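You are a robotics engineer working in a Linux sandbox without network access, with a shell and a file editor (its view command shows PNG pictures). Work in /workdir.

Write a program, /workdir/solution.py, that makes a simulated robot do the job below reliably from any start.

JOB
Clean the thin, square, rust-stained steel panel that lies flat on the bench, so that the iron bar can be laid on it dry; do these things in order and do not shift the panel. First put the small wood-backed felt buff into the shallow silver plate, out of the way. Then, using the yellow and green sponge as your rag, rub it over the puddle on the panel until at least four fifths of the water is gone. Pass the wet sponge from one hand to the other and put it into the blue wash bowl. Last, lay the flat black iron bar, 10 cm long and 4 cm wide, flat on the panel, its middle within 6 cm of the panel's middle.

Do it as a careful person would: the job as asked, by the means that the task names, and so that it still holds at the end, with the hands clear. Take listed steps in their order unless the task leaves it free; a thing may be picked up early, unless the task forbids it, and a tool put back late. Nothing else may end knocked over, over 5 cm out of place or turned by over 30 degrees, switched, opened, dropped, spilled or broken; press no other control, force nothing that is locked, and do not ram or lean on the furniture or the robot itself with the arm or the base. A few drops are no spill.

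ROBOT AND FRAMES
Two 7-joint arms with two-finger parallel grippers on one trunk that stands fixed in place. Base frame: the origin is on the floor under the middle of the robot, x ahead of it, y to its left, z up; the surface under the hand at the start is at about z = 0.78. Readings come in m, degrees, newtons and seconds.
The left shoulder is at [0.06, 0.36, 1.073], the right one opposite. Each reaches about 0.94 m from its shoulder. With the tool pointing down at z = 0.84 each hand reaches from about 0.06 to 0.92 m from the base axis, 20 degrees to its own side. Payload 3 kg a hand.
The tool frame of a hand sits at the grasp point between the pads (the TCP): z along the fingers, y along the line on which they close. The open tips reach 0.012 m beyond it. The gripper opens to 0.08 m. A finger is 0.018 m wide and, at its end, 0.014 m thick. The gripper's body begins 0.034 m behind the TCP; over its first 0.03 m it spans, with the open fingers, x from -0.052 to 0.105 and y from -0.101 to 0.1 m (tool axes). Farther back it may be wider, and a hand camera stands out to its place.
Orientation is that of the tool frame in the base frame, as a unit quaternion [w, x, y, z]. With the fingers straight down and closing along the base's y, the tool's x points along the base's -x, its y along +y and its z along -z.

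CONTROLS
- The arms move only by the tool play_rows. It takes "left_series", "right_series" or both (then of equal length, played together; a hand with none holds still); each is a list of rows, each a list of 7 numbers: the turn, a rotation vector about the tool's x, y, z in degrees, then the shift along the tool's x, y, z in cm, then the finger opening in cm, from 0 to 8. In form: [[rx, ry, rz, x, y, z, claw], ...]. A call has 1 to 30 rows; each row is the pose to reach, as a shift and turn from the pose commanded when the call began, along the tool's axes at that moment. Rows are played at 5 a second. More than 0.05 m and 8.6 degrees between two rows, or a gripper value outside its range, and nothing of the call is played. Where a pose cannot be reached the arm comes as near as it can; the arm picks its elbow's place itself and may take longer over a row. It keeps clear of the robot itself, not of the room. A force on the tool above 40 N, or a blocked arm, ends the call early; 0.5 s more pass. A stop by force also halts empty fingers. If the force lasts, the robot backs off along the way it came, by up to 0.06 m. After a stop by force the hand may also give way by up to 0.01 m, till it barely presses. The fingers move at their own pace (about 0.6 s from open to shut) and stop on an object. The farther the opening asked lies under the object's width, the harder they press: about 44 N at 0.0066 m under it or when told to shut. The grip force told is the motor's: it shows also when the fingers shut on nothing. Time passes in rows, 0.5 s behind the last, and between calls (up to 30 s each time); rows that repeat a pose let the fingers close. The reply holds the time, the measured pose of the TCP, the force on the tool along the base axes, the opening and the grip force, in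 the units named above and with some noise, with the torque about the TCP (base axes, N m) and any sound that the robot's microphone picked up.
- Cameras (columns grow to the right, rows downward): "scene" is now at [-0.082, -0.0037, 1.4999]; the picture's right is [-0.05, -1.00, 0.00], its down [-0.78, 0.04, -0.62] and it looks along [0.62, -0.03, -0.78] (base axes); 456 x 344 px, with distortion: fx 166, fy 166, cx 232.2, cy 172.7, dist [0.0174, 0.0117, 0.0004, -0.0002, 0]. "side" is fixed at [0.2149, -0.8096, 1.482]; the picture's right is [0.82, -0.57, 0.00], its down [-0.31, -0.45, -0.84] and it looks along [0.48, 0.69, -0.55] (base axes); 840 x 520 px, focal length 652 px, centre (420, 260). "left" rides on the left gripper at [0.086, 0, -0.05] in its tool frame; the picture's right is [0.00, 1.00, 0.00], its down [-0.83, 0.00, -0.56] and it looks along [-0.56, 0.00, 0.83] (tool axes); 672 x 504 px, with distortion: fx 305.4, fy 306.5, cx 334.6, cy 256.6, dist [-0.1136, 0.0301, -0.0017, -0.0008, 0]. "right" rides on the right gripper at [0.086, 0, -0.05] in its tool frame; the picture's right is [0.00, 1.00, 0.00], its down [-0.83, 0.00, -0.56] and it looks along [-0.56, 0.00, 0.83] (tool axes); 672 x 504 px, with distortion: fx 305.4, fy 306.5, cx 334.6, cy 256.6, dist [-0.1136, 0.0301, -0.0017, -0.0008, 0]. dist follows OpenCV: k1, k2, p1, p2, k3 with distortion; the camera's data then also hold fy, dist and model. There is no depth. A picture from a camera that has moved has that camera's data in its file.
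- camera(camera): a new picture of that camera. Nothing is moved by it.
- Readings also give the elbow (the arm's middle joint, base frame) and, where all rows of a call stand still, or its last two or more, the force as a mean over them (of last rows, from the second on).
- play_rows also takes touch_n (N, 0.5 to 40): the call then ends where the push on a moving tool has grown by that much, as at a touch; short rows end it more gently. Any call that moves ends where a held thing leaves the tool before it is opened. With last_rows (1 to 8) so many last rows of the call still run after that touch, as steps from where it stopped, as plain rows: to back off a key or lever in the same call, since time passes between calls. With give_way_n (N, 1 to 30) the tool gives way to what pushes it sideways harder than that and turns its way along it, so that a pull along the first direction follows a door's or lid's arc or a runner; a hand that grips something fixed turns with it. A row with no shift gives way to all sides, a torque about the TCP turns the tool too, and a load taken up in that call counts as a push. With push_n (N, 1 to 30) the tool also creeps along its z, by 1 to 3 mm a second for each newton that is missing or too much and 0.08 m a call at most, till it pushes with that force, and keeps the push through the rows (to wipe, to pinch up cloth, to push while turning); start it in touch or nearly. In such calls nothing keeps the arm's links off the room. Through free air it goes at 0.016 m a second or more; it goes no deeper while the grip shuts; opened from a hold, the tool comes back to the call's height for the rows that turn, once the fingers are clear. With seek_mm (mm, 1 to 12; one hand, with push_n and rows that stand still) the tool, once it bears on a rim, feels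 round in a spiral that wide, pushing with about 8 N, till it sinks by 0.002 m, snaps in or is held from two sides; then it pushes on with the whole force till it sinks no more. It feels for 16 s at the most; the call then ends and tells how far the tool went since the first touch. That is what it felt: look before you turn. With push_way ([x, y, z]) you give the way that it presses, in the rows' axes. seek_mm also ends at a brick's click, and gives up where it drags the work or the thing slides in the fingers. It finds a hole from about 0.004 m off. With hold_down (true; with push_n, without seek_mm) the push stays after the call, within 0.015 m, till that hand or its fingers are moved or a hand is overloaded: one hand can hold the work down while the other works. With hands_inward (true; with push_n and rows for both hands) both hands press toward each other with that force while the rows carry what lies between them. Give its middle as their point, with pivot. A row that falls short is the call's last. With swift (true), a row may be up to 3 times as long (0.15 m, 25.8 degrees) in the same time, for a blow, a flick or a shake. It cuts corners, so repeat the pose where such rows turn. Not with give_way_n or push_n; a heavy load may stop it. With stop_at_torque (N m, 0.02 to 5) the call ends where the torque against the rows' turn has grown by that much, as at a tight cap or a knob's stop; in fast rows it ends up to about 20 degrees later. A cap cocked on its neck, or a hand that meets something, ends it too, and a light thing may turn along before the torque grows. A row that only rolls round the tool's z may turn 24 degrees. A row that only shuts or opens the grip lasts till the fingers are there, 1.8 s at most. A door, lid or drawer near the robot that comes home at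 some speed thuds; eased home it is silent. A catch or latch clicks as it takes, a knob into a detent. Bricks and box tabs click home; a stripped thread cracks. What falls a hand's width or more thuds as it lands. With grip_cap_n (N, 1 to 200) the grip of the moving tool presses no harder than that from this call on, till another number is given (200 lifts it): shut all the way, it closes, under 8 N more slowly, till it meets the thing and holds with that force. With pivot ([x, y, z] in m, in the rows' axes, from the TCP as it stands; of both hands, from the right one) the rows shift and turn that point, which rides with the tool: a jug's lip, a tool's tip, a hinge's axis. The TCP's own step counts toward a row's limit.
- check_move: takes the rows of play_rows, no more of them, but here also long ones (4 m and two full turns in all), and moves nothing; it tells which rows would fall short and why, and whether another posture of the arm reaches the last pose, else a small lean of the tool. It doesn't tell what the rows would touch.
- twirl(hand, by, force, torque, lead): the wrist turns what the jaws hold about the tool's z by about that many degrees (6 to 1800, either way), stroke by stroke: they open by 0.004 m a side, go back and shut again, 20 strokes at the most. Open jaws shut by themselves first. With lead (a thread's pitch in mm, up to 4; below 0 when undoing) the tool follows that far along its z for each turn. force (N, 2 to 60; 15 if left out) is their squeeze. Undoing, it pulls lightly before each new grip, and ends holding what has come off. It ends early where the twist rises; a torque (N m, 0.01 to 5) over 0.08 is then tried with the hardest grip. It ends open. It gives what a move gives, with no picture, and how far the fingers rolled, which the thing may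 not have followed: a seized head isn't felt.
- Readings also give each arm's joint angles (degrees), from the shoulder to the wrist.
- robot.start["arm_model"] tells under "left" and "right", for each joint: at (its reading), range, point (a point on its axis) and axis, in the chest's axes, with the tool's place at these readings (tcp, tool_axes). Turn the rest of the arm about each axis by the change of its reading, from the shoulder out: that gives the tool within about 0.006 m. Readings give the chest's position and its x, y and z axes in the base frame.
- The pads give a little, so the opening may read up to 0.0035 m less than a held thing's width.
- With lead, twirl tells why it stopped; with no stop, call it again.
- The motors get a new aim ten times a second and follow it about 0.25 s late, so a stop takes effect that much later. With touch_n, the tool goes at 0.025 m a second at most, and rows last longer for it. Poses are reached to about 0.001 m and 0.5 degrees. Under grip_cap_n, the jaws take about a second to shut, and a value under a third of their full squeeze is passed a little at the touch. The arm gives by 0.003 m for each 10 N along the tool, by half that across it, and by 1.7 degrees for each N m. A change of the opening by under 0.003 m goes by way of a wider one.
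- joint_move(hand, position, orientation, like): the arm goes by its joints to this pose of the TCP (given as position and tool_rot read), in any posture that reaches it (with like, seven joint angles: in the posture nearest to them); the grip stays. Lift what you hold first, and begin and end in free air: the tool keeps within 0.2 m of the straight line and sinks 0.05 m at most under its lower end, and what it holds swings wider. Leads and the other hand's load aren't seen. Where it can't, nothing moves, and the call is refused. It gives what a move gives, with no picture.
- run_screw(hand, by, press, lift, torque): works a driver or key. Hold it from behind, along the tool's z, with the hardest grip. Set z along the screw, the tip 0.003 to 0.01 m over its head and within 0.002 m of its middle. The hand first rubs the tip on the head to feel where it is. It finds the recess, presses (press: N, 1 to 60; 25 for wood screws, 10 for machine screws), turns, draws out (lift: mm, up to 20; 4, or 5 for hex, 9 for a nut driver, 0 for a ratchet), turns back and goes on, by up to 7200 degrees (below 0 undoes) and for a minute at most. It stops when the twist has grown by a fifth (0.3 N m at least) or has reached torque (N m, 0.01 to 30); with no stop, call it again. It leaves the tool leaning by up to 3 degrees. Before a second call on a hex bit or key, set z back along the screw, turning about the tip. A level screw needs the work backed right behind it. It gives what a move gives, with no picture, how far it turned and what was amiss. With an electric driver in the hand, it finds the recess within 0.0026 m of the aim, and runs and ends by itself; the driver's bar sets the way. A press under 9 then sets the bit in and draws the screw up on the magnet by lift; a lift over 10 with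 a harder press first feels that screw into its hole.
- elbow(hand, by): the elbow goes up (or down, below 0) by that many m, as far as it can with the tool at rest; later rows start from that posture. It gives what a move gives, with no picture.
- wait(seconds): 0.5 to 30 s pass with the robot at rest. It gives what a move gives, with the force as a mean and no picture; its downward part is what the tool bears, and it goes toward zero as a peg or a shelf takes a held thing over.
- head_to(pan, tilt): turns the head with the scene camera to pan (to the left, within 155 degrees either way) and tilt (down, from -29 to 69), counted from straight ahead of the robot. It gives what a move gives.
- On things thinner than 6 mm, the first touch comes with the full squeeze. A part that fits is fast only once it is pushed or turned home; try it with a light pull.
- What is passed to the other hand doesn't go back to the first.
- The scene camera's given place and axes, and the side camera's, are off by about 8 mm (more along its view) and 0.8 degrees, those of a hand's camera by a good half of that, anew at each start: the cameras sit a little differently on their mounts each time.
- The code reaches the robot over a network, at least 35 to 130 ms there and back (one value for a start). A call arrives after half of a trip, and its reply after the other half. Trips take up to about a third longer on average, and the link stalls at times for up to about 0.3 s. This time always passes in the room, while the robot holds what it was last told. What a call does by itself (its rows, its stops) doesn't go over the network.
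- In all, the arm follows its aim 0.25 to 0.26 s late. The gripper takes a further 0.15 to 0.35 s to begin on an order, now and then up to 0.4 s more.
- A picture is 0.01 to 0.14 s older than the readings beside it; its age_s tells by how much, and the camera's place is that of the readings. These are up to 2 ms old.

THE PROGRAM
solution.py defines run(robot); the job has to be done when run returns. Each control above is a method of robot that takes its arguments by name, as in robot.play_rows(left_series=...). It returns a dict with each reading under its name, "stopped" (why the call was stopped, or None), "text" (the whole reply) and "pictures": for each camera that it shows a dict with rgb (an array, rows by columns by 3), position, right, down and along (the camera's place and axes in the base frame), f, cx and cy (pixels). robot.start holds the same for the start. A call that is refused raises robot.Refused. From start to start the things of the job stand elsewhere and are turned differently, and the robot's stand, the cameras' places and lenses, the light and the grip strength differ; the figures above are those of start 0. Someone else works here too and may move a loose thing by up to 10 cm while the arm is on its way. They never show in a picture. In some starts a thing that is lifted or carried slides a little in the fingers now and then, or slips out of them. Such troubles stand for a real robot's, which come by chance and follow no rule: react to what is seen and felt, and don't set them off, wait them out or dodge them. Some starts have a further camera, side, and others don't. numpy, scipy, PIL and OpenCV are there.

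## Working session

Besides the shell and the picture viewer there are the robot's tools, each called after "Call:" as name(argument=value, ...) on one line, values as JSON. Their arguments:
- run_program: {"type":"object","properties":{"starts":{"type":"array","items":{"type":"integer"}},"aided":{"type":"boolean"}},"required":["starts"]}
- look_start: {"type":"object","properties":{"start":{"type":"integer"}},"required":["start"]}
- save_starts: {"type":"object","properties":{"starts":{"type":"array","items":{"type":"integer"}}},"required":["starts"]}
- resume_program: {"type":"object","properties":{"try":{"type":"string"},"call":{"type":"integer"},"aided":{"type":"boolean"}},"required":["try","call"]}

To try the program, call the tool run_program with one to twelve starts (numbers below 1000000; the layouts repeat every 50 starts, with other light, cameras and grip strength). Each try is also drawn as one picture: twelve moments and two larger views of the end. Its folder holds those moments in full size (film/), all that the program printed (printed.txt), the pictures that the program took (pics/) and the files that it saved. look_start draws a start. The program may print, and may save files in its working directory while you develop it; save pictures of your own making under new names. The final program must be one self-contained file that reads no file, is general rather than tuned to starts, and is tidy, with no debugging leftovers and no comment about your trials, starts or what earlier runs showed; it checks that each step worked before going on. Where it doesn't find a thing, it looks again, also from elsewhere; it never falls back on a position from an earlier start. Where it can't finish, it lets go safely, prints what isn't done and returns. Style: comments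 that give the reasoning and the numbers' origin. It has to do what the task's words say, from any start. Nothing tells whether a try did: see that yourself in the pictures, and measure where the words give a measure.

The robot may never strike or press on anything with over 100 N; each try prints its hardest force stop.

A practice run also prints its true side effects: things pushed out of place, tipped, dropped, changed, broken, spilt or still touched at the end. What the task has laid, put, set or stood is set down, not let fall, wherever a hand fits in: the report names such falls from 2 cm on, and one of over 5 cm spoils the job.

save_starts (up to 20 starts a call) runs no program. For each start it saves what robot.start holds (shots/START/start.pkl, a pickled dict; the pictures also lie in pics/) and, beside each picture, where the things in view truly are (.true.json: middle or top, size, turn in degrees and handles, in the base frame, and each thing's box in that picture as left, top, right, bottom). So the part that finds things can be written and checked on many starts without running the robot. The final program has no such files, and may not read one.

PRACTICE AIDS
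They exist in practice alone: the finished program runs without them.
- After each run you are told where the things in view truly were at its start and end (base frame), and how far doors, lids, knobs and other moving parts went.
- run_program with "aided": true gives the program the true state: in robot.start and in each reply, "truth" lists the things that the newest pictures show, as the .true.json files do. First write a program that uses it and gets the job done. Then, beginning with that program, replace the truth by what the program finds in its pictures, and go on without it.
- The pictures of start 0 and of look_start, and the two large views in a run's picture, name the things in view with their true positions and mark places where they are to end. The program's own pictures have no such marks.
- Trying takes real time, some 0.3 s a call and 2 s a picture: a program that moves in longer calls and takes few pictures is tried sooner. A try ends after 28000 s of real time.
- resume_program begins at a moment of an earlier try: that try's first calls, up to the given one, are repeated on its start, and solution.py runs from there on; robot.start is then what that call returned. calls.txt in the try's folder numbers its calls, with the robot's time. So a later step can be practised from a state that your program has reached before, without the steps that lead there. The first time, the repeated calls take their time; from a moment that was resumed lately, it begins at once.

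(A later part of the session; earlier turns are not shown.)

```bash
cd /workdir && ls && cat mk.sh faults.txt && wc -l src/*.py && cat src/a_head.py src/b_things.py src/c_view.py
```

```text
barm.py
clean.py
col.py
dbg.py
e1.py
e2.py
ev.py
ev2.py
faults.py
faults.txt
felt.py
inh.py
lib0.py
lib1.py
mk.sh
mont.py
per.py
pick.py
pics
pud.py
runs
shots
show.py
solution.py
src
start0
tt.py
vis.py
cd /workdir
cat src/a_head.py src/b_things.py src/c_view.py src/d_arms.py src/e_job.py > clean.py
cp clean.py per.py
if [ "$1" = final ]; then cp clean.py solution.py; else cat clean.py src/z_debug.py > solution.py; python3 faults.py >> solution.py; fi
python3 -c "import solution"
{1:[["buff","carry",1,0.5],["sponge","carry",1,0.5],["bar","carry",1,0.5]],
2:[["buff","set_down",1,0.0],["sponge","rub",2,0.0],["bar","set_down",1,0.0]],
3:[["sponge","meet",3,0.9],["bar","carry",1,0.65]],
5:[["buff","carry",1,0.72],["sponge","withdraw",1,0.5]],
7:[["sponge","bowl_sponge",1,0.3]],
9:[["sponge","meet",2,0.7],["sponge","bowl_sponge",2,0.0]],
}   21 src/a_head.py
  202 src/b_things.py
  192 src/c_view.py
  256 src/d_arms.py
  554 src/e_job.py
   60 src/z_debug.py
 1285 total
"""Clean the steel panel and lay the iron bar on it.

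Steps, in the task's order: buff into the silver plate, puddle wiped up with the
sponge, sponge passed from the left hand to the right and put into the wash bowl,
bar laid on the panel.  Things are found in the hand cameras' pictures by fitting
their outlines.  Every step is a loop of look, act and look again, so a thing that
was moved or has slipped is found anew and fetched again.

Lengths are in metres and angles in degrees, in the base frame unless noted.
"""
import itertools
from dataclasses import dataclass, replace

import cv2
import numpy as np
from scipy import ndimage
from scipy.spatial.transform import Rotation

BENCH_Z = 0.78                                  # from the task
WORK_AREA = ((0.26, 0.98), (-0.72, 0.68))       # x and y: the bench within the arms' reach
UP = np.array([0.0, 0.0, 1.0])


# ---------------------------------------------------------------- geometry

def turn(axis, degrees):
    return Rotation.from_euler(axis, degrees, degrees=True).as_matrix()


def box(xs, ys, zs):
    return np.array(list(itertools.product(xs, ys, zs)), float)


def rounded_rectangle(length, width, radius):
    """Points round the outline, anticlockwise, with the length along x."""
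    arcs = []
    for quarter, sign in enumerate(((1, 1), (-1, 1), (-1, -1), (1, -1))):
        angles = np.radians(90 * quarter + np.linspace(4, 86, 7))
        middle = np.multiply(sign, (length / 2 - radius, width / 2 - radius))
        arcs.append(middle + radius * np.c_[np.cos(angles), np.sin(angles)])
    return np.vstack(arcs)


def along_outline(polygon, count):
    """Evenly spaced points on an anticlockwise polygon, and its outward normals there."""
    edges = np.roll(polygon, -1, axis=0) - polygon
    lengths = np.linalg.norm(edges, axis=1) + 1e-9
    ends = np.cumsum(lengths)
    at = (np.arange(count) + 0.5) / count * ends[-1]
    i = np.searchsorted(ends, at)
    tangents = edges[i] / lengths[i, None]
    points = polygon[i] + tangents * (at - ends[i] + lengths[i])[:, None]
    return points, tangents[:, ::-1] * (1, -1)


def climb(score, start, steps, halvings=4):
    """Pattern search for the nearest maximum of score."""
    best, steps = np.array(start, float), np.array(steps, float)
    value = score(best)
    for _ in range(halvings):
        for _ in range(12):
            before = value
            for move in np.vstack([np.diag(steps), -np.diag(steps)]):
                trial = score(best + move)
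                if trial > value:
                    best, value = best + move, trial
            if value == before:
                break
        steps = steps / 2
    return best


# ---------------------------------------------------------------- the things

@dataclass(frozen=True)
class Shape:
    """A rounded block as it lies.  Only the part above `plain` shows the thing's colour."""
    length: float
    width: float
    height: float
    radius: float
    plain: float = 0.0
    taper: float = 1.0          # size of the foot relative to the top
    foot: float = BENCH_Z

    @property
    def is_round(self):
        return 2 * self.radius >= self.length

    def vertices(self):
        """Vertices of the coloured part, about the block's middle."""
        top = rounded_rectangle(self.length, self.width, self.radius)
        heights = np.ones(len(top))
        return np.vstack([np.c_[top, heights * self.height / 2],
                          np.c_[top * self.taper, heights * (self.plain - self.height / 2)]])


@dataclass(frozen=True)
class Kind:
    name: str
    shapes: tuple       # the usual way of lying first, then those after a tumble
    cue: object         # View -> (map that rises by 1 across the outline, where the colour fits)
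    gap: float          # how far inside and outside the outline the map is compared


# The cues work on log colour ratios against the bench (View.light, .red, .blue), which
# cancels exposure and colour cast.  Each is scaled to about half the thing's usual contrast.

def steel_cue(view):
    """The panel is darker than the bench by about 1, and nearly grey."""
    return -view.light / 0.45, (view.light < -0.3) & (abs(view.blue - view.red) < 0.3)


def iron_cue(view):
    """The bar is darker than the bench by 0.5 (where it gleams) to 1.7, and grey."""
    grey = (abs(view.red) < 0.15) & (abs(view.blue) < 0.2)
    # The cap keeps dark patches on other dark things from counting.
    return np.minimum(-view.light, 0.85) / 0.35, (view.light < -0.25) & grey


def shaded_iron_cue(view):
    """The same without the cap, for a bench that is itself in shadow."""
    return -view.light / 0.35, iron_cue(view)[1]


def iron_on_steel_cue(view):
    """The bar is greener than the panel by 0.05.  Rust and mottling trade red for blue and cancel."""
    green = -cv2.GaussianBlur(view.red + view.blue, (0, 0), 1.5)
    # The second term sets the bright bench level with the panel, for a bar across the panel's edge.
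    return (green - 0.08 * np.clip(view.light + 0.8, 0, 0.7)) / 0.03, iron_cue(view)[1]


def wood_cue(view):
    """The buff's back is warmer by 0.35; it is far less yellow than the sponge."""
    warm = view.red - view.blue
    return warm / 0.2, (warm > 0.15) & (view.red > 0.04) & (view.blue > -0.42)


def felt_cue(view):
    """The felt has the bench's hue, a little cooler, and is brighter than it by 0.15."""
    return view.light / 0.12, (view.light > -0.8) & (abs(view.red + 0.012) < 0.025) & (abs(view.blue - 0.02) < 0.05)


def silver_cue(view):
    """The plate is about as bright as the cream bench, but cooler by 0.08."""
    cool = view.blue - view.red
    return cool / 0.04, (view.light > -0.6) & (cool > 0.0) & (cool < 0.3)


def sponge_cue(view):
    """The scourer lacks 0.5 of red, and the foam lacks more than that of blue."""
    green = np.where(view.blue < 0.0, -view.red, 0.0)
    colour = np.maximum(green, -view.blue - 0.15)
    return colour / 0.2, colour > 0.2


def soaked_sponge_cue(view):
    """Soaked, its colours are dull, but it still has 0.4 or more less blue than the bowl's water."""
    return -view.blue / 0.2, view.blue < 0.0


def bowl_cue(view):
    """The bowl is cooler by 0.6; the test on blue keeps the green scourer out."""
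    cool = view.blue - view.red
    return cool / 0.25, (cool > 0.25) & (view.blue > 0.08)


# Sizes: the bar's from the task, the others as measured on the things.
PANEL = Kind("panel", (Shape(0.265, 0.265, 0.0015, 0.002),), steel_cue, 0.012)
BAR = Kind("bar", (Shape(0.1, 0.042, 0.014, 0.002),), iron_cue, 0.006)
BUFF = Kind("buff", (Shape(0.052, 0.034, 0.034, 0.005, plain=0.013),
                     Shape(0.052, 0.022, 0.034, 0.003),
                     Shape(0.034, 0.022, 0.052, 0.003)), wood_cue, 0.006)
PLATE = Kind("plate", (Shape(0.16, 0.16, 0.016, 0.08, taper=0.6),), silver_cue, 0.009)
SPONGE = Kind("sponge", (Shape(0.096, 0.064, 0.032, 0.009),
                         Shape(0.096, 0.032, 0.064, 0.005),
                         Shape(0.064, 0.032, 0.096, 0.005)), sponge_cue, 0.007)
BOWL = Kind("bowl", (Shape(0.226, 0.226, 0.09, 0.113, taper=0.8),), bowl_cue, 0.012)
KINDS = (PANEL, BUFF, PLATE, BOWL, SPONGE, BAR)

# In the bowl the sponge floats 16 mm above the bench, with only its top out of the water.
AFLOAT = replace(SPONGE.shapes[0], plain=0.028, foot=BENCH_Z + 0.016)
# Of a buff that has tumbled onto its back, little but the felt's face shows.
UPTURNED = Shape(0.049, 0.031, 0.034, 0.002, plain=0.033)

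# Other looks that a thing has in certain places, and is only sought with there:
# (the look, the thing whose footprint is the place, a margin round that footprint).
GUISES = {
    BUFF: ((replace(BUFF, shapes=(UPTURNED,), cue=felt_cue), BUFF, 0.15),),
    BAR: ((replace(BAR, cue=shaded_iron_cue), BAR, 0.0),
          (replace(BAR, cue=iron_on_steel_cue, gap=0.008), PANEL, 0.03)),
    SPONGE: ((replace(SPONGE, shapes=(AFLOAT,), cue=soaked_sponge_cue), BOWL, -0.03),)}


@dataclass(frozen=True)
class Spot:
    """Where a thing was seen.  yaw is the direction of its length."""
    kind: Kind
    shape: Shape
    middle: np.ndarray
    yaw: float
    score: float = 0.0

    @property
    def top(self):
        return self.middle[2] + self.shape.height / 2

    def apart(self, other):
        return float(np.linalg.norm(self.middle[:2] - other.middle[:2]))

    def outside(self, points):
        """Level distance of points from the footprint, below zero within it."""
        shape = self.shape
        local = abs((points[..., :2] - self.middle[:2]) @ turn("z", self.yaw)[:2, :2])
        beyond = local - (shape.length / 2 - shape.radius, shape.width / 2 - shape.radius)
        return (np.linalg.norm(np.maximum(beyond, 0), axis=-1)
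                + np.minimum(beyond.max(axis=-1), 0) - shape.radius)

    def clearance(self, points):
        """Distance of the nearest of the points from the thing, below zero within it."""
        beside, above = self.outside(points), points[..., 2] - self.top
        return float((np.hypot(np.maximum(beside, 0), np.maximum(above, 0))
                      + np.minimum(np.maximum(beside, above), 0)).min())


# ---------------------------------------------------------------- seeing

class View:
    """One picture, with the parts that the robot itself hides marked as unseen."""

    GRID = 0.004        # cell of the coarse search; below every Kind.gap
    GOOD = 0.62         # share of full contrast that an outline needs to count as found
    SEEN = 0.55         # share of an outline that has to be in plain view
    STEEP = 25          # least angle between a line of sight and the bench

    def __init__(self, picture, hidden=()):
        self.eye = np.asarray(picture["position"], float)
        self.axes = np.array([picture["right"], picture["down"], picture["along"]], float)
        self.focal = np.array([picture["f"], picture.get("fy", picture["f"])])
        self.centre = np.array([picture["cx"], picture["cy"]])
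        self.dist = np.asarray(picture.get("dist", np.zeros(5)), float)
        # The blur removes grain; the offset keeps the log quiet in the blacks.
        rgb = cv2.GaussianBlur(np.asarray(picture["rgb"], np.float32), (0, 0), 1.0) + 4
        blocked = np.zeros(rgb.shape[:2], np.uint8)
        for points in hidden:
            pixels = self.project(points)
            pixels = pixels[np.isfinite(pixels[:, 0])]
            if len(pixels) > 2:
                cv2.fillConvexPoly(blocked, cv2.convexHull(pixels.astype(np.int32)), 1)
        self.unseen = np.where(blocked, np.nan, 0).astype(np.float32)
        ratios = np.log(rgb / self._bench_colour(rgb)).astype(np.float32)
        self.light = ratios.mean(axis=2)
        self.red = ratios[..., 0] - ratios[..., 1]
        self.blue = ratios[..., 2] - ratios[..., 1]

    def project(self, points):
        """Pixels of points (OpenCV's lens model); NaN for those far outside the view."""
        local = (points - self.eye) @ self.axes.T
        depth = np.where(local[..., 2] > 0.005, local[..., 2], np.nan)
        x, y = local[..., 0] / depth, local[..., 1] / depth
        k1, k2, p1, p2, k3 = self.dist
        r2 = x * x + y * y
        held = np.minimum(r2, 3.0)      # the polynomial only holds out to the picture's corners
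        radial = 1 + held * (k1 + held * (k2 + held * k3))
        bent = np.stack([x * radial + 2 * p1 * x * y + p2 * (r2 + 2 * x * x),
                         y * radial + p1 * (r2 + 2 * y * y) + 2 * p2 * x * y], axis=-1)
        return np.where(r2[..., None] < 100, bent * self.focal + self.centre, np.nan)

    @staticmethod
    def sample(image, pixels):
        pixels = np.nan_to_num(pixels, nan=-9.0).astype(np.float32)
        return cv2.remap(image, pixels, None, cv2.INTER_LINEAR, borderValue=(np.nan,) * 3)

    def from_above(self, image, xs, ys, z):
        """The image resampled on a level grid, indexed [x, y]; NaN where unseen."""
        grid = np.stack(np.meshgrid(xs, ys, [z], indexing="ij"), axis=-1)[:, :, 0]
        return self.sample(image, self.project(grid))

    def _bench_colour(self, rgb):
        """The bench is the bright, weakly coloured majority of the work area."""
        xs, ys = (np.arange(low, high, 0.01) for low, high in WORK_AREA)
        colours = self.from_above(rgb + self.unseen[..., None], xs, ys, BENCH_Z).reshape(-1, 3)
        colours = colours[np.isfinite(colours[:, 0])]
        if len(colours) < 20:
            colours = rgb.reshape(-1, 3)
        level = colours.mean(axis=1)
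        bright = level >= 0.7 * np.percentile(level, 90)
        usable = bright & (colours.max(axis=1) < 254) & (colours.min(axis=1) > 0.75 * level)
        return np.median(colours[usable if usable.sum() > 20 else bright], axis=0)

    def maps(self, cue):
        """The cue as read inside an outline, where a wrong colour counts against it, and outside."""
        rise, fits = cue(self)
        outer = rise.astype(np.float32) + self.unseen
        return np.where(fits, outer, outer - 50).astype(np.float32), outer

    def contrast(self, maps, vertices, gap):
        """How well a convex body's outline matches: (mean contrast, share of it in view)."""
        pixels = self.project(vertices)
        if not np.isfinite(pixels).all():
            return 0.0, 0.0
        hull = cv2.convexHull(pixels.astype(np.float32))[:, 0]
        points, normals = along_outline(hull, 72)
        reach = gap * self.focal[0] / np.linalg.norm(vertices.mean(axis=0) - self.eye)
        # Three distances give the score a peak, where one would give a plateau.
        offsets = np.maximum(reach * np.array([0.3, 0.6, 1.0]), 1.5)[:, None, None] * normals
        rise = self.sample(maps[0], points - offsets) - self.sample(maps[1], points + offsets)
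        seen = np.isfinite(rise)
        if not seen.any():
            return 0.0, 0.0
        return float(np.clip(rise[seen], -0.3, 1).mean()), float(seen.mean())

    def merit(self, maps, vertices, gap):
        """Contrast with the unseen part taken as middling, so that a fit cannot hide in it."""
        mean, seen = self.contrast(maps, vertices, gap)
        return mean * seen + 0.45 * (1 - seen)

    def _candidates(self, maps, kind, shape, zone, margin):
        """The best few (x, y, yaw) for the shape's top face, from a search of the whole area."""
        cell = self.GRID * (2 if shape.width > 0.2 else 1)
        pad = int((shape.length * 0.71 + kind.gap) / cell) + 2
        xs, ys = (np.arange(low - pad * cell, high + pad * cell, cell) for low, high in WORK_AREA)
        inner, outer = (self.from_above(m, xs, ys, shape.foot + shape.height) for m in maps)
        rows, columns = len(xs) - 2 * pad, len(ys) - 2 * pad
        points, normals = along_outline(rounded_rectangle(shape.length, shape.width, shape.radius), 24)
        # One yaw step moves the shape's ends by about the gap.
        period = 90 if shape.length == shape.width else 180
        step = min(np.degrees(2.2 * kind.gap / shape.length), 15)
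        yaws = [0.0] if shape.is_round else np.arange(0, period, step)
        totals = np.zeros((len(yaws), rows, columns), np.float32)
        for total, yaw in zip(totals, yaws):
            spin = turn("z", yaw)[:2, :2].T
            ins, outs = (np.round((points + side * kind.gap * normals) @ spin / cell).astype(int) + pad
                         for side in (-1, 1))
            for (i, j), (k, m) in zip(ins, outs):
                rise = inner[i:i + rows, j:j + columns] - outer[k:k + rows, m:m + columns]
                total += np.minimum(np.fmax(rise, 0), 1)
        best = totals.max(axis=0) / len(points)
        places = box(xs[pad:-pad], ys[pad:-pad], [shape.foot]).reshape(rows, columns, 3)
        # At a grazing angle, things far behind the bench would pass for things on it.
        sight = self.eye - places
        best[sight[..., 2] < np.sin(np.radians(self.STEEP)) * np.linalg.norm(sight, axis=-1)] = 0
        if zone:
            best[zone.outside(places) > margin] = 0
        for _ in range(3):
            i, j = np.unravel_index(best.argmax(), best.shape)
            if best[i, j] < 0.3:
                return
            yield xs[i + pad], ys[j + pad], yaws[totals[:, i, j].argmax()]
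            near = int(0.7 * shape.width / cell)
            best[max(i - near, 0):i + near + 1, max(j - near, 0):j + near + 1] = 0

    def _refine(self, maps, kind, shape, guess):
        """Fit the whole outline in perspective.  The scale takes up the camera's error in range."""
        vertices = shape.vertices()
        z = shape.foot + shape.height / 2

        def placed(p):
            return vertices * p[3] @ turn("z", p[2]).T + (p[0], p[1], z)

        def score(p, gap=kind.gap):
            return self.merit(maps, placed(p), gap) - 8 * (p[3] - 1) ** 2

        # Seen aslant, a side adds to the top face and the guess is rough.  So the place is
        # settled first, with a wide gap, and the yaw is then tried all round once more.
        p = climb(lambda xy: score((*xy, guess[2], 1.0), 2 * kind.gap), guess[:2], [kind.gap] * 2, halvings=2)
        starts = [(*p, guess[2] + more, 1.0) for more in range(0, 1 if shape.is_round else 180, 15)]
        yaw_step = 0.0 if shape.is_round else np.degrees(2 * kind.gap / shape.length)
        p = climb(score, max(starts, key=score), (kind.gap, kind.gap, yaw_step, 0.04))
        mean, seen = self.contrast(maps, placed(p), kind.gap)
        if mean < self.GOOD or seen < self.SEEN:
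            return None
        return Spot(kind, shape, np.array([p[0], p[1], z]), p[2], score(p))

    def find(self, kind, zone=None, margin=0.0):
        """The best match for a thing, or None.  A zone (a Spot) limits the search to its footprint."""
        maps = self.maps(kind.cue)
        best = None
        for shape in kind.shapes:
            for guess in self._candidates(maps, kind, shape, zone, margin):
                spot = self._refine(maps, kind, shape, guess)
                # A tumbled shape has to fit clearly better than the usual one.
                if spot and (not best or spot.score > best.score + 0.05 * (shape != best.shape)):
                    best = spot
            if best and best.score > 0.85:
                break
        return best

    def water(self, panel):
        """The puddles, largest first, each as the (x, y) of its square millimetres; None if hidden.

        The dry steel is bluer where it is darker.  With that trend and the lighting's taken
        out it scatters by 0.02, while water is bluer by 0.14: the threshold lies halfway.
        """
        span = np.arange(-0.19, 0.19, 0.001)
        xs, ys = panel.middle[0] + span, panel.middle[1] + span
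        light, cool = (self.from_above(image + self.unseen, xs, ys, panel.top)
                       for image in (self.light, self.blue - self.red))
        grid = np.stack(np.meshgrid(xs, ys, indexing="ij"), axis=-1)
        on_panel = panel.outside(grid) < -0.012      # clear of the edge's colour fringe
        seen = on_panel & np.isfinite(light)
        if seen.sum() < 0.9 * on_panel.sum():
            return None
        u, v = ((grid - panel.middle[:2])[seen] / 0.13).T
        terms = np.c_[np.ones_like(u), light[seen], u, v, u * u, u * v, v * v]
        plain = np.ones(len(u), bool)
        for _ in range(5):      # robust fit: water and rust drop out as outliers
            excess = cool[seen] - terms @ np.linalg.lstsq(terms[plain], cool[seen][plain], rcond=None)[0]
            plain = abs(excess) < 3 * np.median(abs(excess[plain]))
        image = np.zeros(seen.shape, np.float32)
        image[seen] = excess
        wet = ndimage.binary_opening(cv2.medianBlur(image, 5) > 0.075, np.ones((4, 4)))
        # Rust that shows through the water leaves holes.
        labels, count = ndimage.label(ndimage.binary_fill_holes(ndimage.binary_closing(wet, np.ones((7, 7)))))
        return sorted((grid[labels == n + 1] for n in range(count)), key=len, reverse=True)
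```

```bash
cd /workdir && cat src/d_arms.py src/z_debug.py
```

```text
# ---------------------------------------------------------------- the arms

class Trouble(Exception):
    """An attempt went wrong; a fresh look and another attempt may mend it."""


class OutOfReach(Trouble):
    """No pose of this hand does what is wanted."""


HANDS = ("left", "right")
SIDE = {"left": 1.0, "right": -1.0}
OTHER = {"left": "right", "right": "left"}

# The gripper's measures, from the task (tool frame).
OPEN = 0.08
TIP = 0.012             # the tips reach this far beyond the TCP
PALM = 0.034            # the body begins this far behind it
BODY = box(np.linspace(-0.052, 0.052, 6), np.linspace(-0.101, 0.101, 11), (-PALM, -0.065, -0.1))
HAND_CAMERA = box((0.07, 0.088, 0.105), (-0.018, 0.0, 0.018), (-PALM, -0.065))
WRIST = box((-0.07, 0.07), (-0.07, 0.07), (-0.1, -0.3))

FREE_SPEED = 0.22       # m/s at the fastest; rows allow 0.25
LOADED_SPEED = 0.16
ROW_TIME = 0.2
ROW_TURN = 7.5          # rows allow 8.6 degrees
MOST_ROWS = 28          # of the 30 in a call, two are kept for coming to rest


def fingers(opening, margin=0.0):
    """Corner points of the two fingers, pad and root each, in the tool frame."""
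    inner = opening / 2 - margin
    xs = (-0.01 - margin, 0.01 + margin)
    return [part for side in (1, -1) for part in (
        box(xs, (side * inner, side * (opening / 2 + 0.015 + margin)), (-0.012, TIP + margin)),
        box(xs, (side * inner, side * (opening / 2 + 0.028 + margin)), (-0.045, -0.012)))]


def pointing_down(yaw, lean=0.0):
    """At yaw 0 the camera is on the robot's side; a lean points the fingers away from the camera."""
    return turn("z", yaw) @ np.diag([-1.0, 1.0, -1.0]) @ turn("y", -lean)


def swing_and_yaw(hand, rotation):
    """The tool's swing away from straight down and its yaw, unwrapped to suit the last joint."""
    axis = np.cross(-UP, rotation[:, 2])
    swing = axis / max(np.linalg.norm(axis), 1e-9) * np.arccos(np.clip(-rotation[2, 2], -1, 1))
    level = Rotation.from_rotvec(-swing).as_matrix() @ rotation @ pointing_down(0)
    lowest = -180 - 55 * SIDE[hand]     # the joint's range is centred about 55 degrees outward
    return swing, (np.degrees(np.arctan2(level[1, 0], level[0, 0])) - lowest) % 360 + lowest


@dataclass(frozen=True)
class Pose:
    position: np.ndarray
    rotation: np.ndarray

    def place(self, points):
        return points @ self.rotation.T + self.position

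    def shifted(self, by):
        return Pose(self.position + by, self.rotation)

    def at_height(self, z):
        return self.shifted((z - self.position[2]) * UP)

    def gap_to(self, other):
        """(distance, angle) between two poses."""
        angle = Rotation.from_matrix(self.rotation.T @ other.rotation).magnitude()
        return np.linalg.norm(self.position - other.position), np.degrees(angle)


def between(hand, start, end, shares):
    """Poses on the straight way.  Swing and yaw are blended apart, so the wrist never winds up."""
    (swing0, yaw0), (swing1, yaw1) = (swing_and_yaw(hand, p.rotation) for p in (start, end))
    return [Pose(start.position + s * (end.position - start.position),
                 Rotation.from_rotvec(swing0 + s * (swing1 - swing0)).as_matrix()
                 @ pointing_down(yaw0 + s * (yaw1 - yaw0))) for s in shares]


def strain(hand, pose):
    """How hard a pose is for the arm: near 0 if easy, infinite if out of reach.

    From the arm's model: the wrist lies 0.207 behind the TCP and 0.088 off the tool's axis,
    upper arm and forearm span 0.719 at most, and the last joint turns from -209 to 119.
    """
    to_shoulder = (0.06, 0.36 * SIDE[hand], 1.073) - (pose.position - 0.207 * pose.rotation[:, 2])
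    axial = to_shoulder @ pose.rotation[:, 2]
    span = np.hypot(axial, np.linalg.norm(to_shoulder - axial * pose.rotation[:, 2]) - 0.088)
    bearing = np.degrees(np.arctan2(-to_shoulder[1], -to_shoulder[0]))
    last_joint = SIDE[hand] * (swing_and_yaw(hand, pose.rotation)[1] - bearing)
    if span > 0.71 or not -190 < last_joint < 105:
        return np.inf
    return 15 * max(span - 0.68, 0.25 - span, 0) + 0.3 * ((last_joint + 10) / 110) ** 2


@dataclass(frozen=True)
class Hold:
    """A thing in the fingers: a block in the tool frame, tilted about the closing axis."""
    kind: Kind
    size: np.ndarray
    middle: np.ndarray
    tilt: float

    def corners(self, margin=0.0):
        return box(*np.outer(self.size / 2 + margin, (-1, 1))) @ turn("y", self.tilt).T + self.middle

    def pose_for(self, middle, yaw):
        """The hand's pose that has the thing level, with its middle at that point."""
        rotation = pointing_down(yaw, self.tilt)
        return Pose(middle - rotation @ self.middle, rotation)


class Arms:
    """Moves in the base frame; each one checks that it arrived and that the load is still held."""

    def __init__(self, robot, known):
        self.robot = robot
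        self.known = known      # a load's entry follows the hand, so one that slips is sought there
        self.reading = robot.start
        self.asked = {hand: OPEN for hand in HANDS}
        self.holds = {hand: None for hand in HANDS}

    def pose(self, hand):
        w, *xyz = self.reading[hand + "_tool_rot"]
        return Pose(np.array(self.reading[hand + "_position"], float),
                    Rotation.from_quat([*xyz, w]).as_matrix())

    def opening(self, hand):
        return self.reading[hand + "_grip_width"]

    def grips(self, hand, hold):
        """Rigid things keep the fingers apart.  The sponge, held at a set opening, pushes back by 5 N."""
        if hold.kind is SPONGE:
            return self.reading[hand + "_grip_force"] > 1.5
        return self.opening(hand) > 0.6 * hold.size[1]

    def _rows(self, hand, poses):
        now = self.pose(hand)
        return {hand + "_series": [
            [*Rotation.from_matrix(now.rotation.T @ pose.rotation).as_rotvec(degrees=True).tolist(),
             *(100 * now.rotation.T @ (pose.position - now.position)).tolist(),
             100 * self.asked[hand]] for pose in poses]}

    def _play(self, hand, poses, **options):
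        """One call.  Returns whether it was ended by a force on the tool."""
        try:
            self.reading = self.robot.play_rows(**self._rows(hand, poses), **options)
        except self.robot.Refused as refusal:
            raise Trouble(f"a move was refused: {refusal}") from refusal
        lost = []
        for holder, hold in self.holds.items():
            if hold:
                spot, place = self.known[hold.kind], self.pose(holder).place(hold.middle)
                self.known[hold.kind] = replace(spot, middle=np.r_[place[:2], spot.middle[2]])
                if not self.grips(holder, hold):
                    self.holds[holder] = None
                    lost.append(f"the {hold.kind.name} is not in the {holder} hand")
        if lost:
            raise Trouble(", ".join(lost))
        why = self.reading["stopped"] or ""
        return "force" in why or "block" in why

    def can_reach(self, hand, poses):
        """Ask the robot itself, which also knows its elbows and its own body."""
        way = []
        for start, end in zip([self.pose(hand), *poses], poses):
            way += between(hand, start, end, (1 / 3, 2 / 3, 1))
        try:
            return "fall short" not in self.robot.check_move(**self._rows(hand, way))["text"]
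        except self.robot.Refused:
            return False

    def move(self, hand, target):
        """Straight through free air, easing in and out."""
        speed = LOADED_SPEED if self.holds[hand] else FREE_SPEED
        for _ in range(4):
            start = self.pose(hand)
            distance, angle = start.gap_to(target)
            if distance < 0.001 and angle < 0.5:
                return
            probes = between(hand, start, target, np.linspace(0, 1, 9))
            angle = 8 * max(a.gap_to(b)[1] for a, b in zip(probes, probes[1:]))
            # The eased way is 1.5 times faster in its middle than on average.
            rows = int(1.5 * max(distance / (speed * ROW_TIME), angle / ROW_TURN)) + 2
            calls = -(-rows // MOST_ROWS)
            time = np.linspace(0, 1, -(-rows // calls) + 1)[1:]
            way = between(hand, start, target, time * time * (3 - 2 * time) / calls)
            if self._play(hand, way + way[-1:]):
                raise Trouble(f"the {hand} hand met something on its way")
            distance, angle = self.pose(hand).gap_to(target)
            if distance < 0.006 and angle < 2:
                return
        raise Trouble(f"the {hand} hand fell short of a pose")

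    def straighten(self, hand):
        """The elbow creeps round over many moves, toward its joints' limits.  Bring it back upright."""
        angles = self.reading[hand + "_joint angles"]
        if abs(angles[2]) > 30:
            upright = [0, angles[1], 0, angles[3], 0, angles[5], 0]
            try:
                self.reading = self.robot.joint_move(hand=hand, position=self.reading[hand + "_position"],
                                                     orientation=self.reading[hand + "_tool_rot"], like=upright)
            except self.robot.Refused as refusal:
                print(f"the {hand} arm keeps its posture: {refusal}")

    def feel(self, hand, target, force, gently=0.015):
        """Go straight toward target until the tool meets that force.  Returns whether it did.

        A stop takes effect 0.25 s late, so the last stretch (gently) goes at only 1 cm/s.
        """
        start = self.pose(hand)
        total = max(start.gap_to(target)[0], 1e-6)
        left = np.r_[np.arange(total, gently, -0.005)[1:], np.arange(min(gently, total), 0, -0.002), 0.0]
        way = between(hand, start, target, 1 - left / total)
        for first in range(0, len(way), MOST_ROWS):
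            if self._play(hand, way[first:first + MOST_ROWS], touch_n=force):
                return True
        return False

    def slide(self, hand, shifts, force):
        """Pass through level shifts from the present pose at 6 cm/s, pressing down with that force."""
        origin, way = self.pose(hand), []
        for start, end in zip([np.zeros(3), *shifts], shifts):
            count = int(np.linalg.norm(end - start) / (0.06 * ROW_TIME)) + 1
            way += list(np.linspace(start, end, count + 1)[1:])
        for first in range(0, len(way), MOST_ROWS):
            level = origin.at_height(self.pose(hand).position[2])
            if self._play(hand, [level.shifted(s) for s in way[first:first + MOST_ROWS]], push_n=force):
                raise Trouble(f"the {hand} hand caught on something while rubbing")

    def take(self, hand, hold):
        """Shut on a thing.  The sponge is only pinched to two thirds, so as not to wring it out."""
        self.asked[hand] = 0.65 * hold.size[1] if hold.kind is SPONGE else 0.0
        self.holds[hand] = hold
        self._play(hand, [self.pose(hand)] * 3)

    def release(self, hand, opening=OPEN):
        self.holds[hand] = None
        if self.asked[hand] != opening:
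            self.asked[hand] = opening
            self._play(hand, [self.pose(hand)] * 2)

    def view(self, hand, see_held=False):
        """A picture from that hand.  The margins of what is hidden cover the camera's 5 mm error."""
        own, other = self.pose(hand), self.pose(OTHER[hand])
        hidden = [own.place(part) for part in fingers(self.opening(hand), 0.004)]
        if see_held:
            hidden += [other.place(part) for part in fingers(self.opening(OTHER[hand]), 0.001)]
        else:
            hidden += [other.place(part) for part in (BODY, HAND_CAMERA, WRIST)]
            hidden += [self.pose(holder).place(hold.corners(0.006))
                       for holder, hold in self.holds.items() if hold]
        return View(self.robot.camera(camera=hand)["pictures"][hand], hidden)


# ---- development harness
import pickle as _pk, time as _time
_N={'panel':'steel heat plate','buff':'felt buff','plate':'silver offering plate','sponge':'sponge','bowl':'wash bowl','bar':'flat iron bar'}
_LOG=[]; _REC=[]; _S={'truth':{}}
def _truth(r):
    for t in r.get('truth',[]) or []: _S['truth'][t['name']]=t
class _Spy:
    def __init__(s,r): s.r=r; s.start=r.start; s.Refused=r.Refused; _truth(r.start); _S['t']=0
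    def play_rows(s,**k):
        import inspect
        names=[f.function for f in inspect.stack(0)]
        for F in _FAULTS.get(tuple(s.start['left_position']),[]):
            holder=[h for h,o in _S['arms'].holds.items() if o and o.kind.name==F[0]]
            if holder and F[1] in names and F[2]>0:
                F[2]-=1
                if F[2]==0:
                    key=[a for a in k if 'series' in a][0]; n=int(len(k[key])*F[3]); h=holder[0]
                    if n: s.r.play_rows(**{key:k[key][:n]})
                    s.r.play_rows(**{h+'_series':[[0,0,0,0,0,0,8]]*2})
                    _LOG.append(f'!!! FAULT {F}')
                    k={h+'_series':[[0,0,0,0,0,0,100*_S['arms'].asked[h]]]*2}
        r=s.r.play_rows(**k); _truth(r); h='left' if 'left_series' in k else 'right'; _S['t']=r['time']
        _LOG.append(f"{r['time']} {h} n{len(k[h+'_series'])} {[(a,b) for a,b in k.items() if 'series' not in a]} {r[h+'_position']} F{r[h+'_force']} w{r[h+'_grip_width']} g{r[h+'_grip_force']} j{[round(a) for a in r[h+'_joint angles']]} e{np.round(r[h+'_elbow'],2).tolist()} {r['stopped'] or ''} {[(a,b) for a,b in r.items() if not a.startswith(('left','right','chest','head','stopped')) and a not in('text','time','truth','pictures')] or ''}")
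        return r
    def joint_move(s,**k):
        r=s.r.joint_move(**k); h=k['hand']; _LOG.append(f"{r['time']} JOINT {h} {r[h+'_position']} j{[round(a) for a in r[h+'_joint angles']]} {r['stopped']}"); return r
    def check_move(s,**k):
        r=s.r.check_move(**k); _LOG.append('   check '+r['text'][:200]); return r
    def camera(s,camera):
        r=s.r.camera(camera=camera); _truth(r); _S['cam']=camera; return r
_ai=Arms.__init__
def _ainit(self,robot,known): _ai(self,robot,known); _S['arms']=self
Arms.__init__=_ainit
_vi=View.__init__
def _init(self,picture,hidden=()):
    _vi(self,picture,hidden); self.n=len(_REC)
    _REC.append(dict(pos=np.array(picture['position']),hidden=hidden,truth=dict(_S['truth']),cam=_S['cam'],t=_S['t'],asked=[]))
View.__init__=_init
_vf=View.find
def _find(self,kind,*a,**k):
    sp=_vf(self,kind,*a,**k); t=_S['truth'].get(_N.get(kind.name)); _REC[self.n]['asked'].append(kind.name)
    if sp: _LOG.append(f"   see#{self.n} {_REC[self.n]['cam']} {kind.name} {sp.middle.round(3)} yaw {sp.yaw:.0f} sc {sp.score:.2f} sh{kind.shapes.index(sp.shape)} {kind.cue.__name__[:-4]} d {np.linalg.norm(sp.middle-self.eye):.2f}"+(f" ERR {((sp.middle[:2]-t['centre'][:2])*1000).round()}" if t else ''))
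    elif not a and kind is not BOWL: _LOG.append(f"   see#{self.n} {_REC[self.n]['cam']} {kind.name} none")
    return sp
View.find=_find
_sh=Job.sponge_in_hand
def _sih(self):
    h0=self.arms.holds['left']; h=_sh(self); p=self.arms.pose('left'); t=_S['truth'].get('sponge')
    _LOG.append(f"   inhand nominal {(h0.middle*1000).round()} {h0.tilt} fit {(h.middle*1000).round()} {h.tilt:.0f}"+(f" true {(p.rotation.T@(np.array(t['centre'])-p.position)*1000).round()}" if t else '')); return h
Job.sponge_in_hand=_sih
_print=print
def print(*a):
    _LOG.append('>>> '+' '.join(map(str,a))); _print(_S['t'],*a)
_run=run
def run(robot):
    try: _run(_Spy(robot))
    finally:
        open('log.txt','w').write('\n'.join(_LOG)+'\n'); _pk.dump(_REC,open('rec.pkl','wb'))
```

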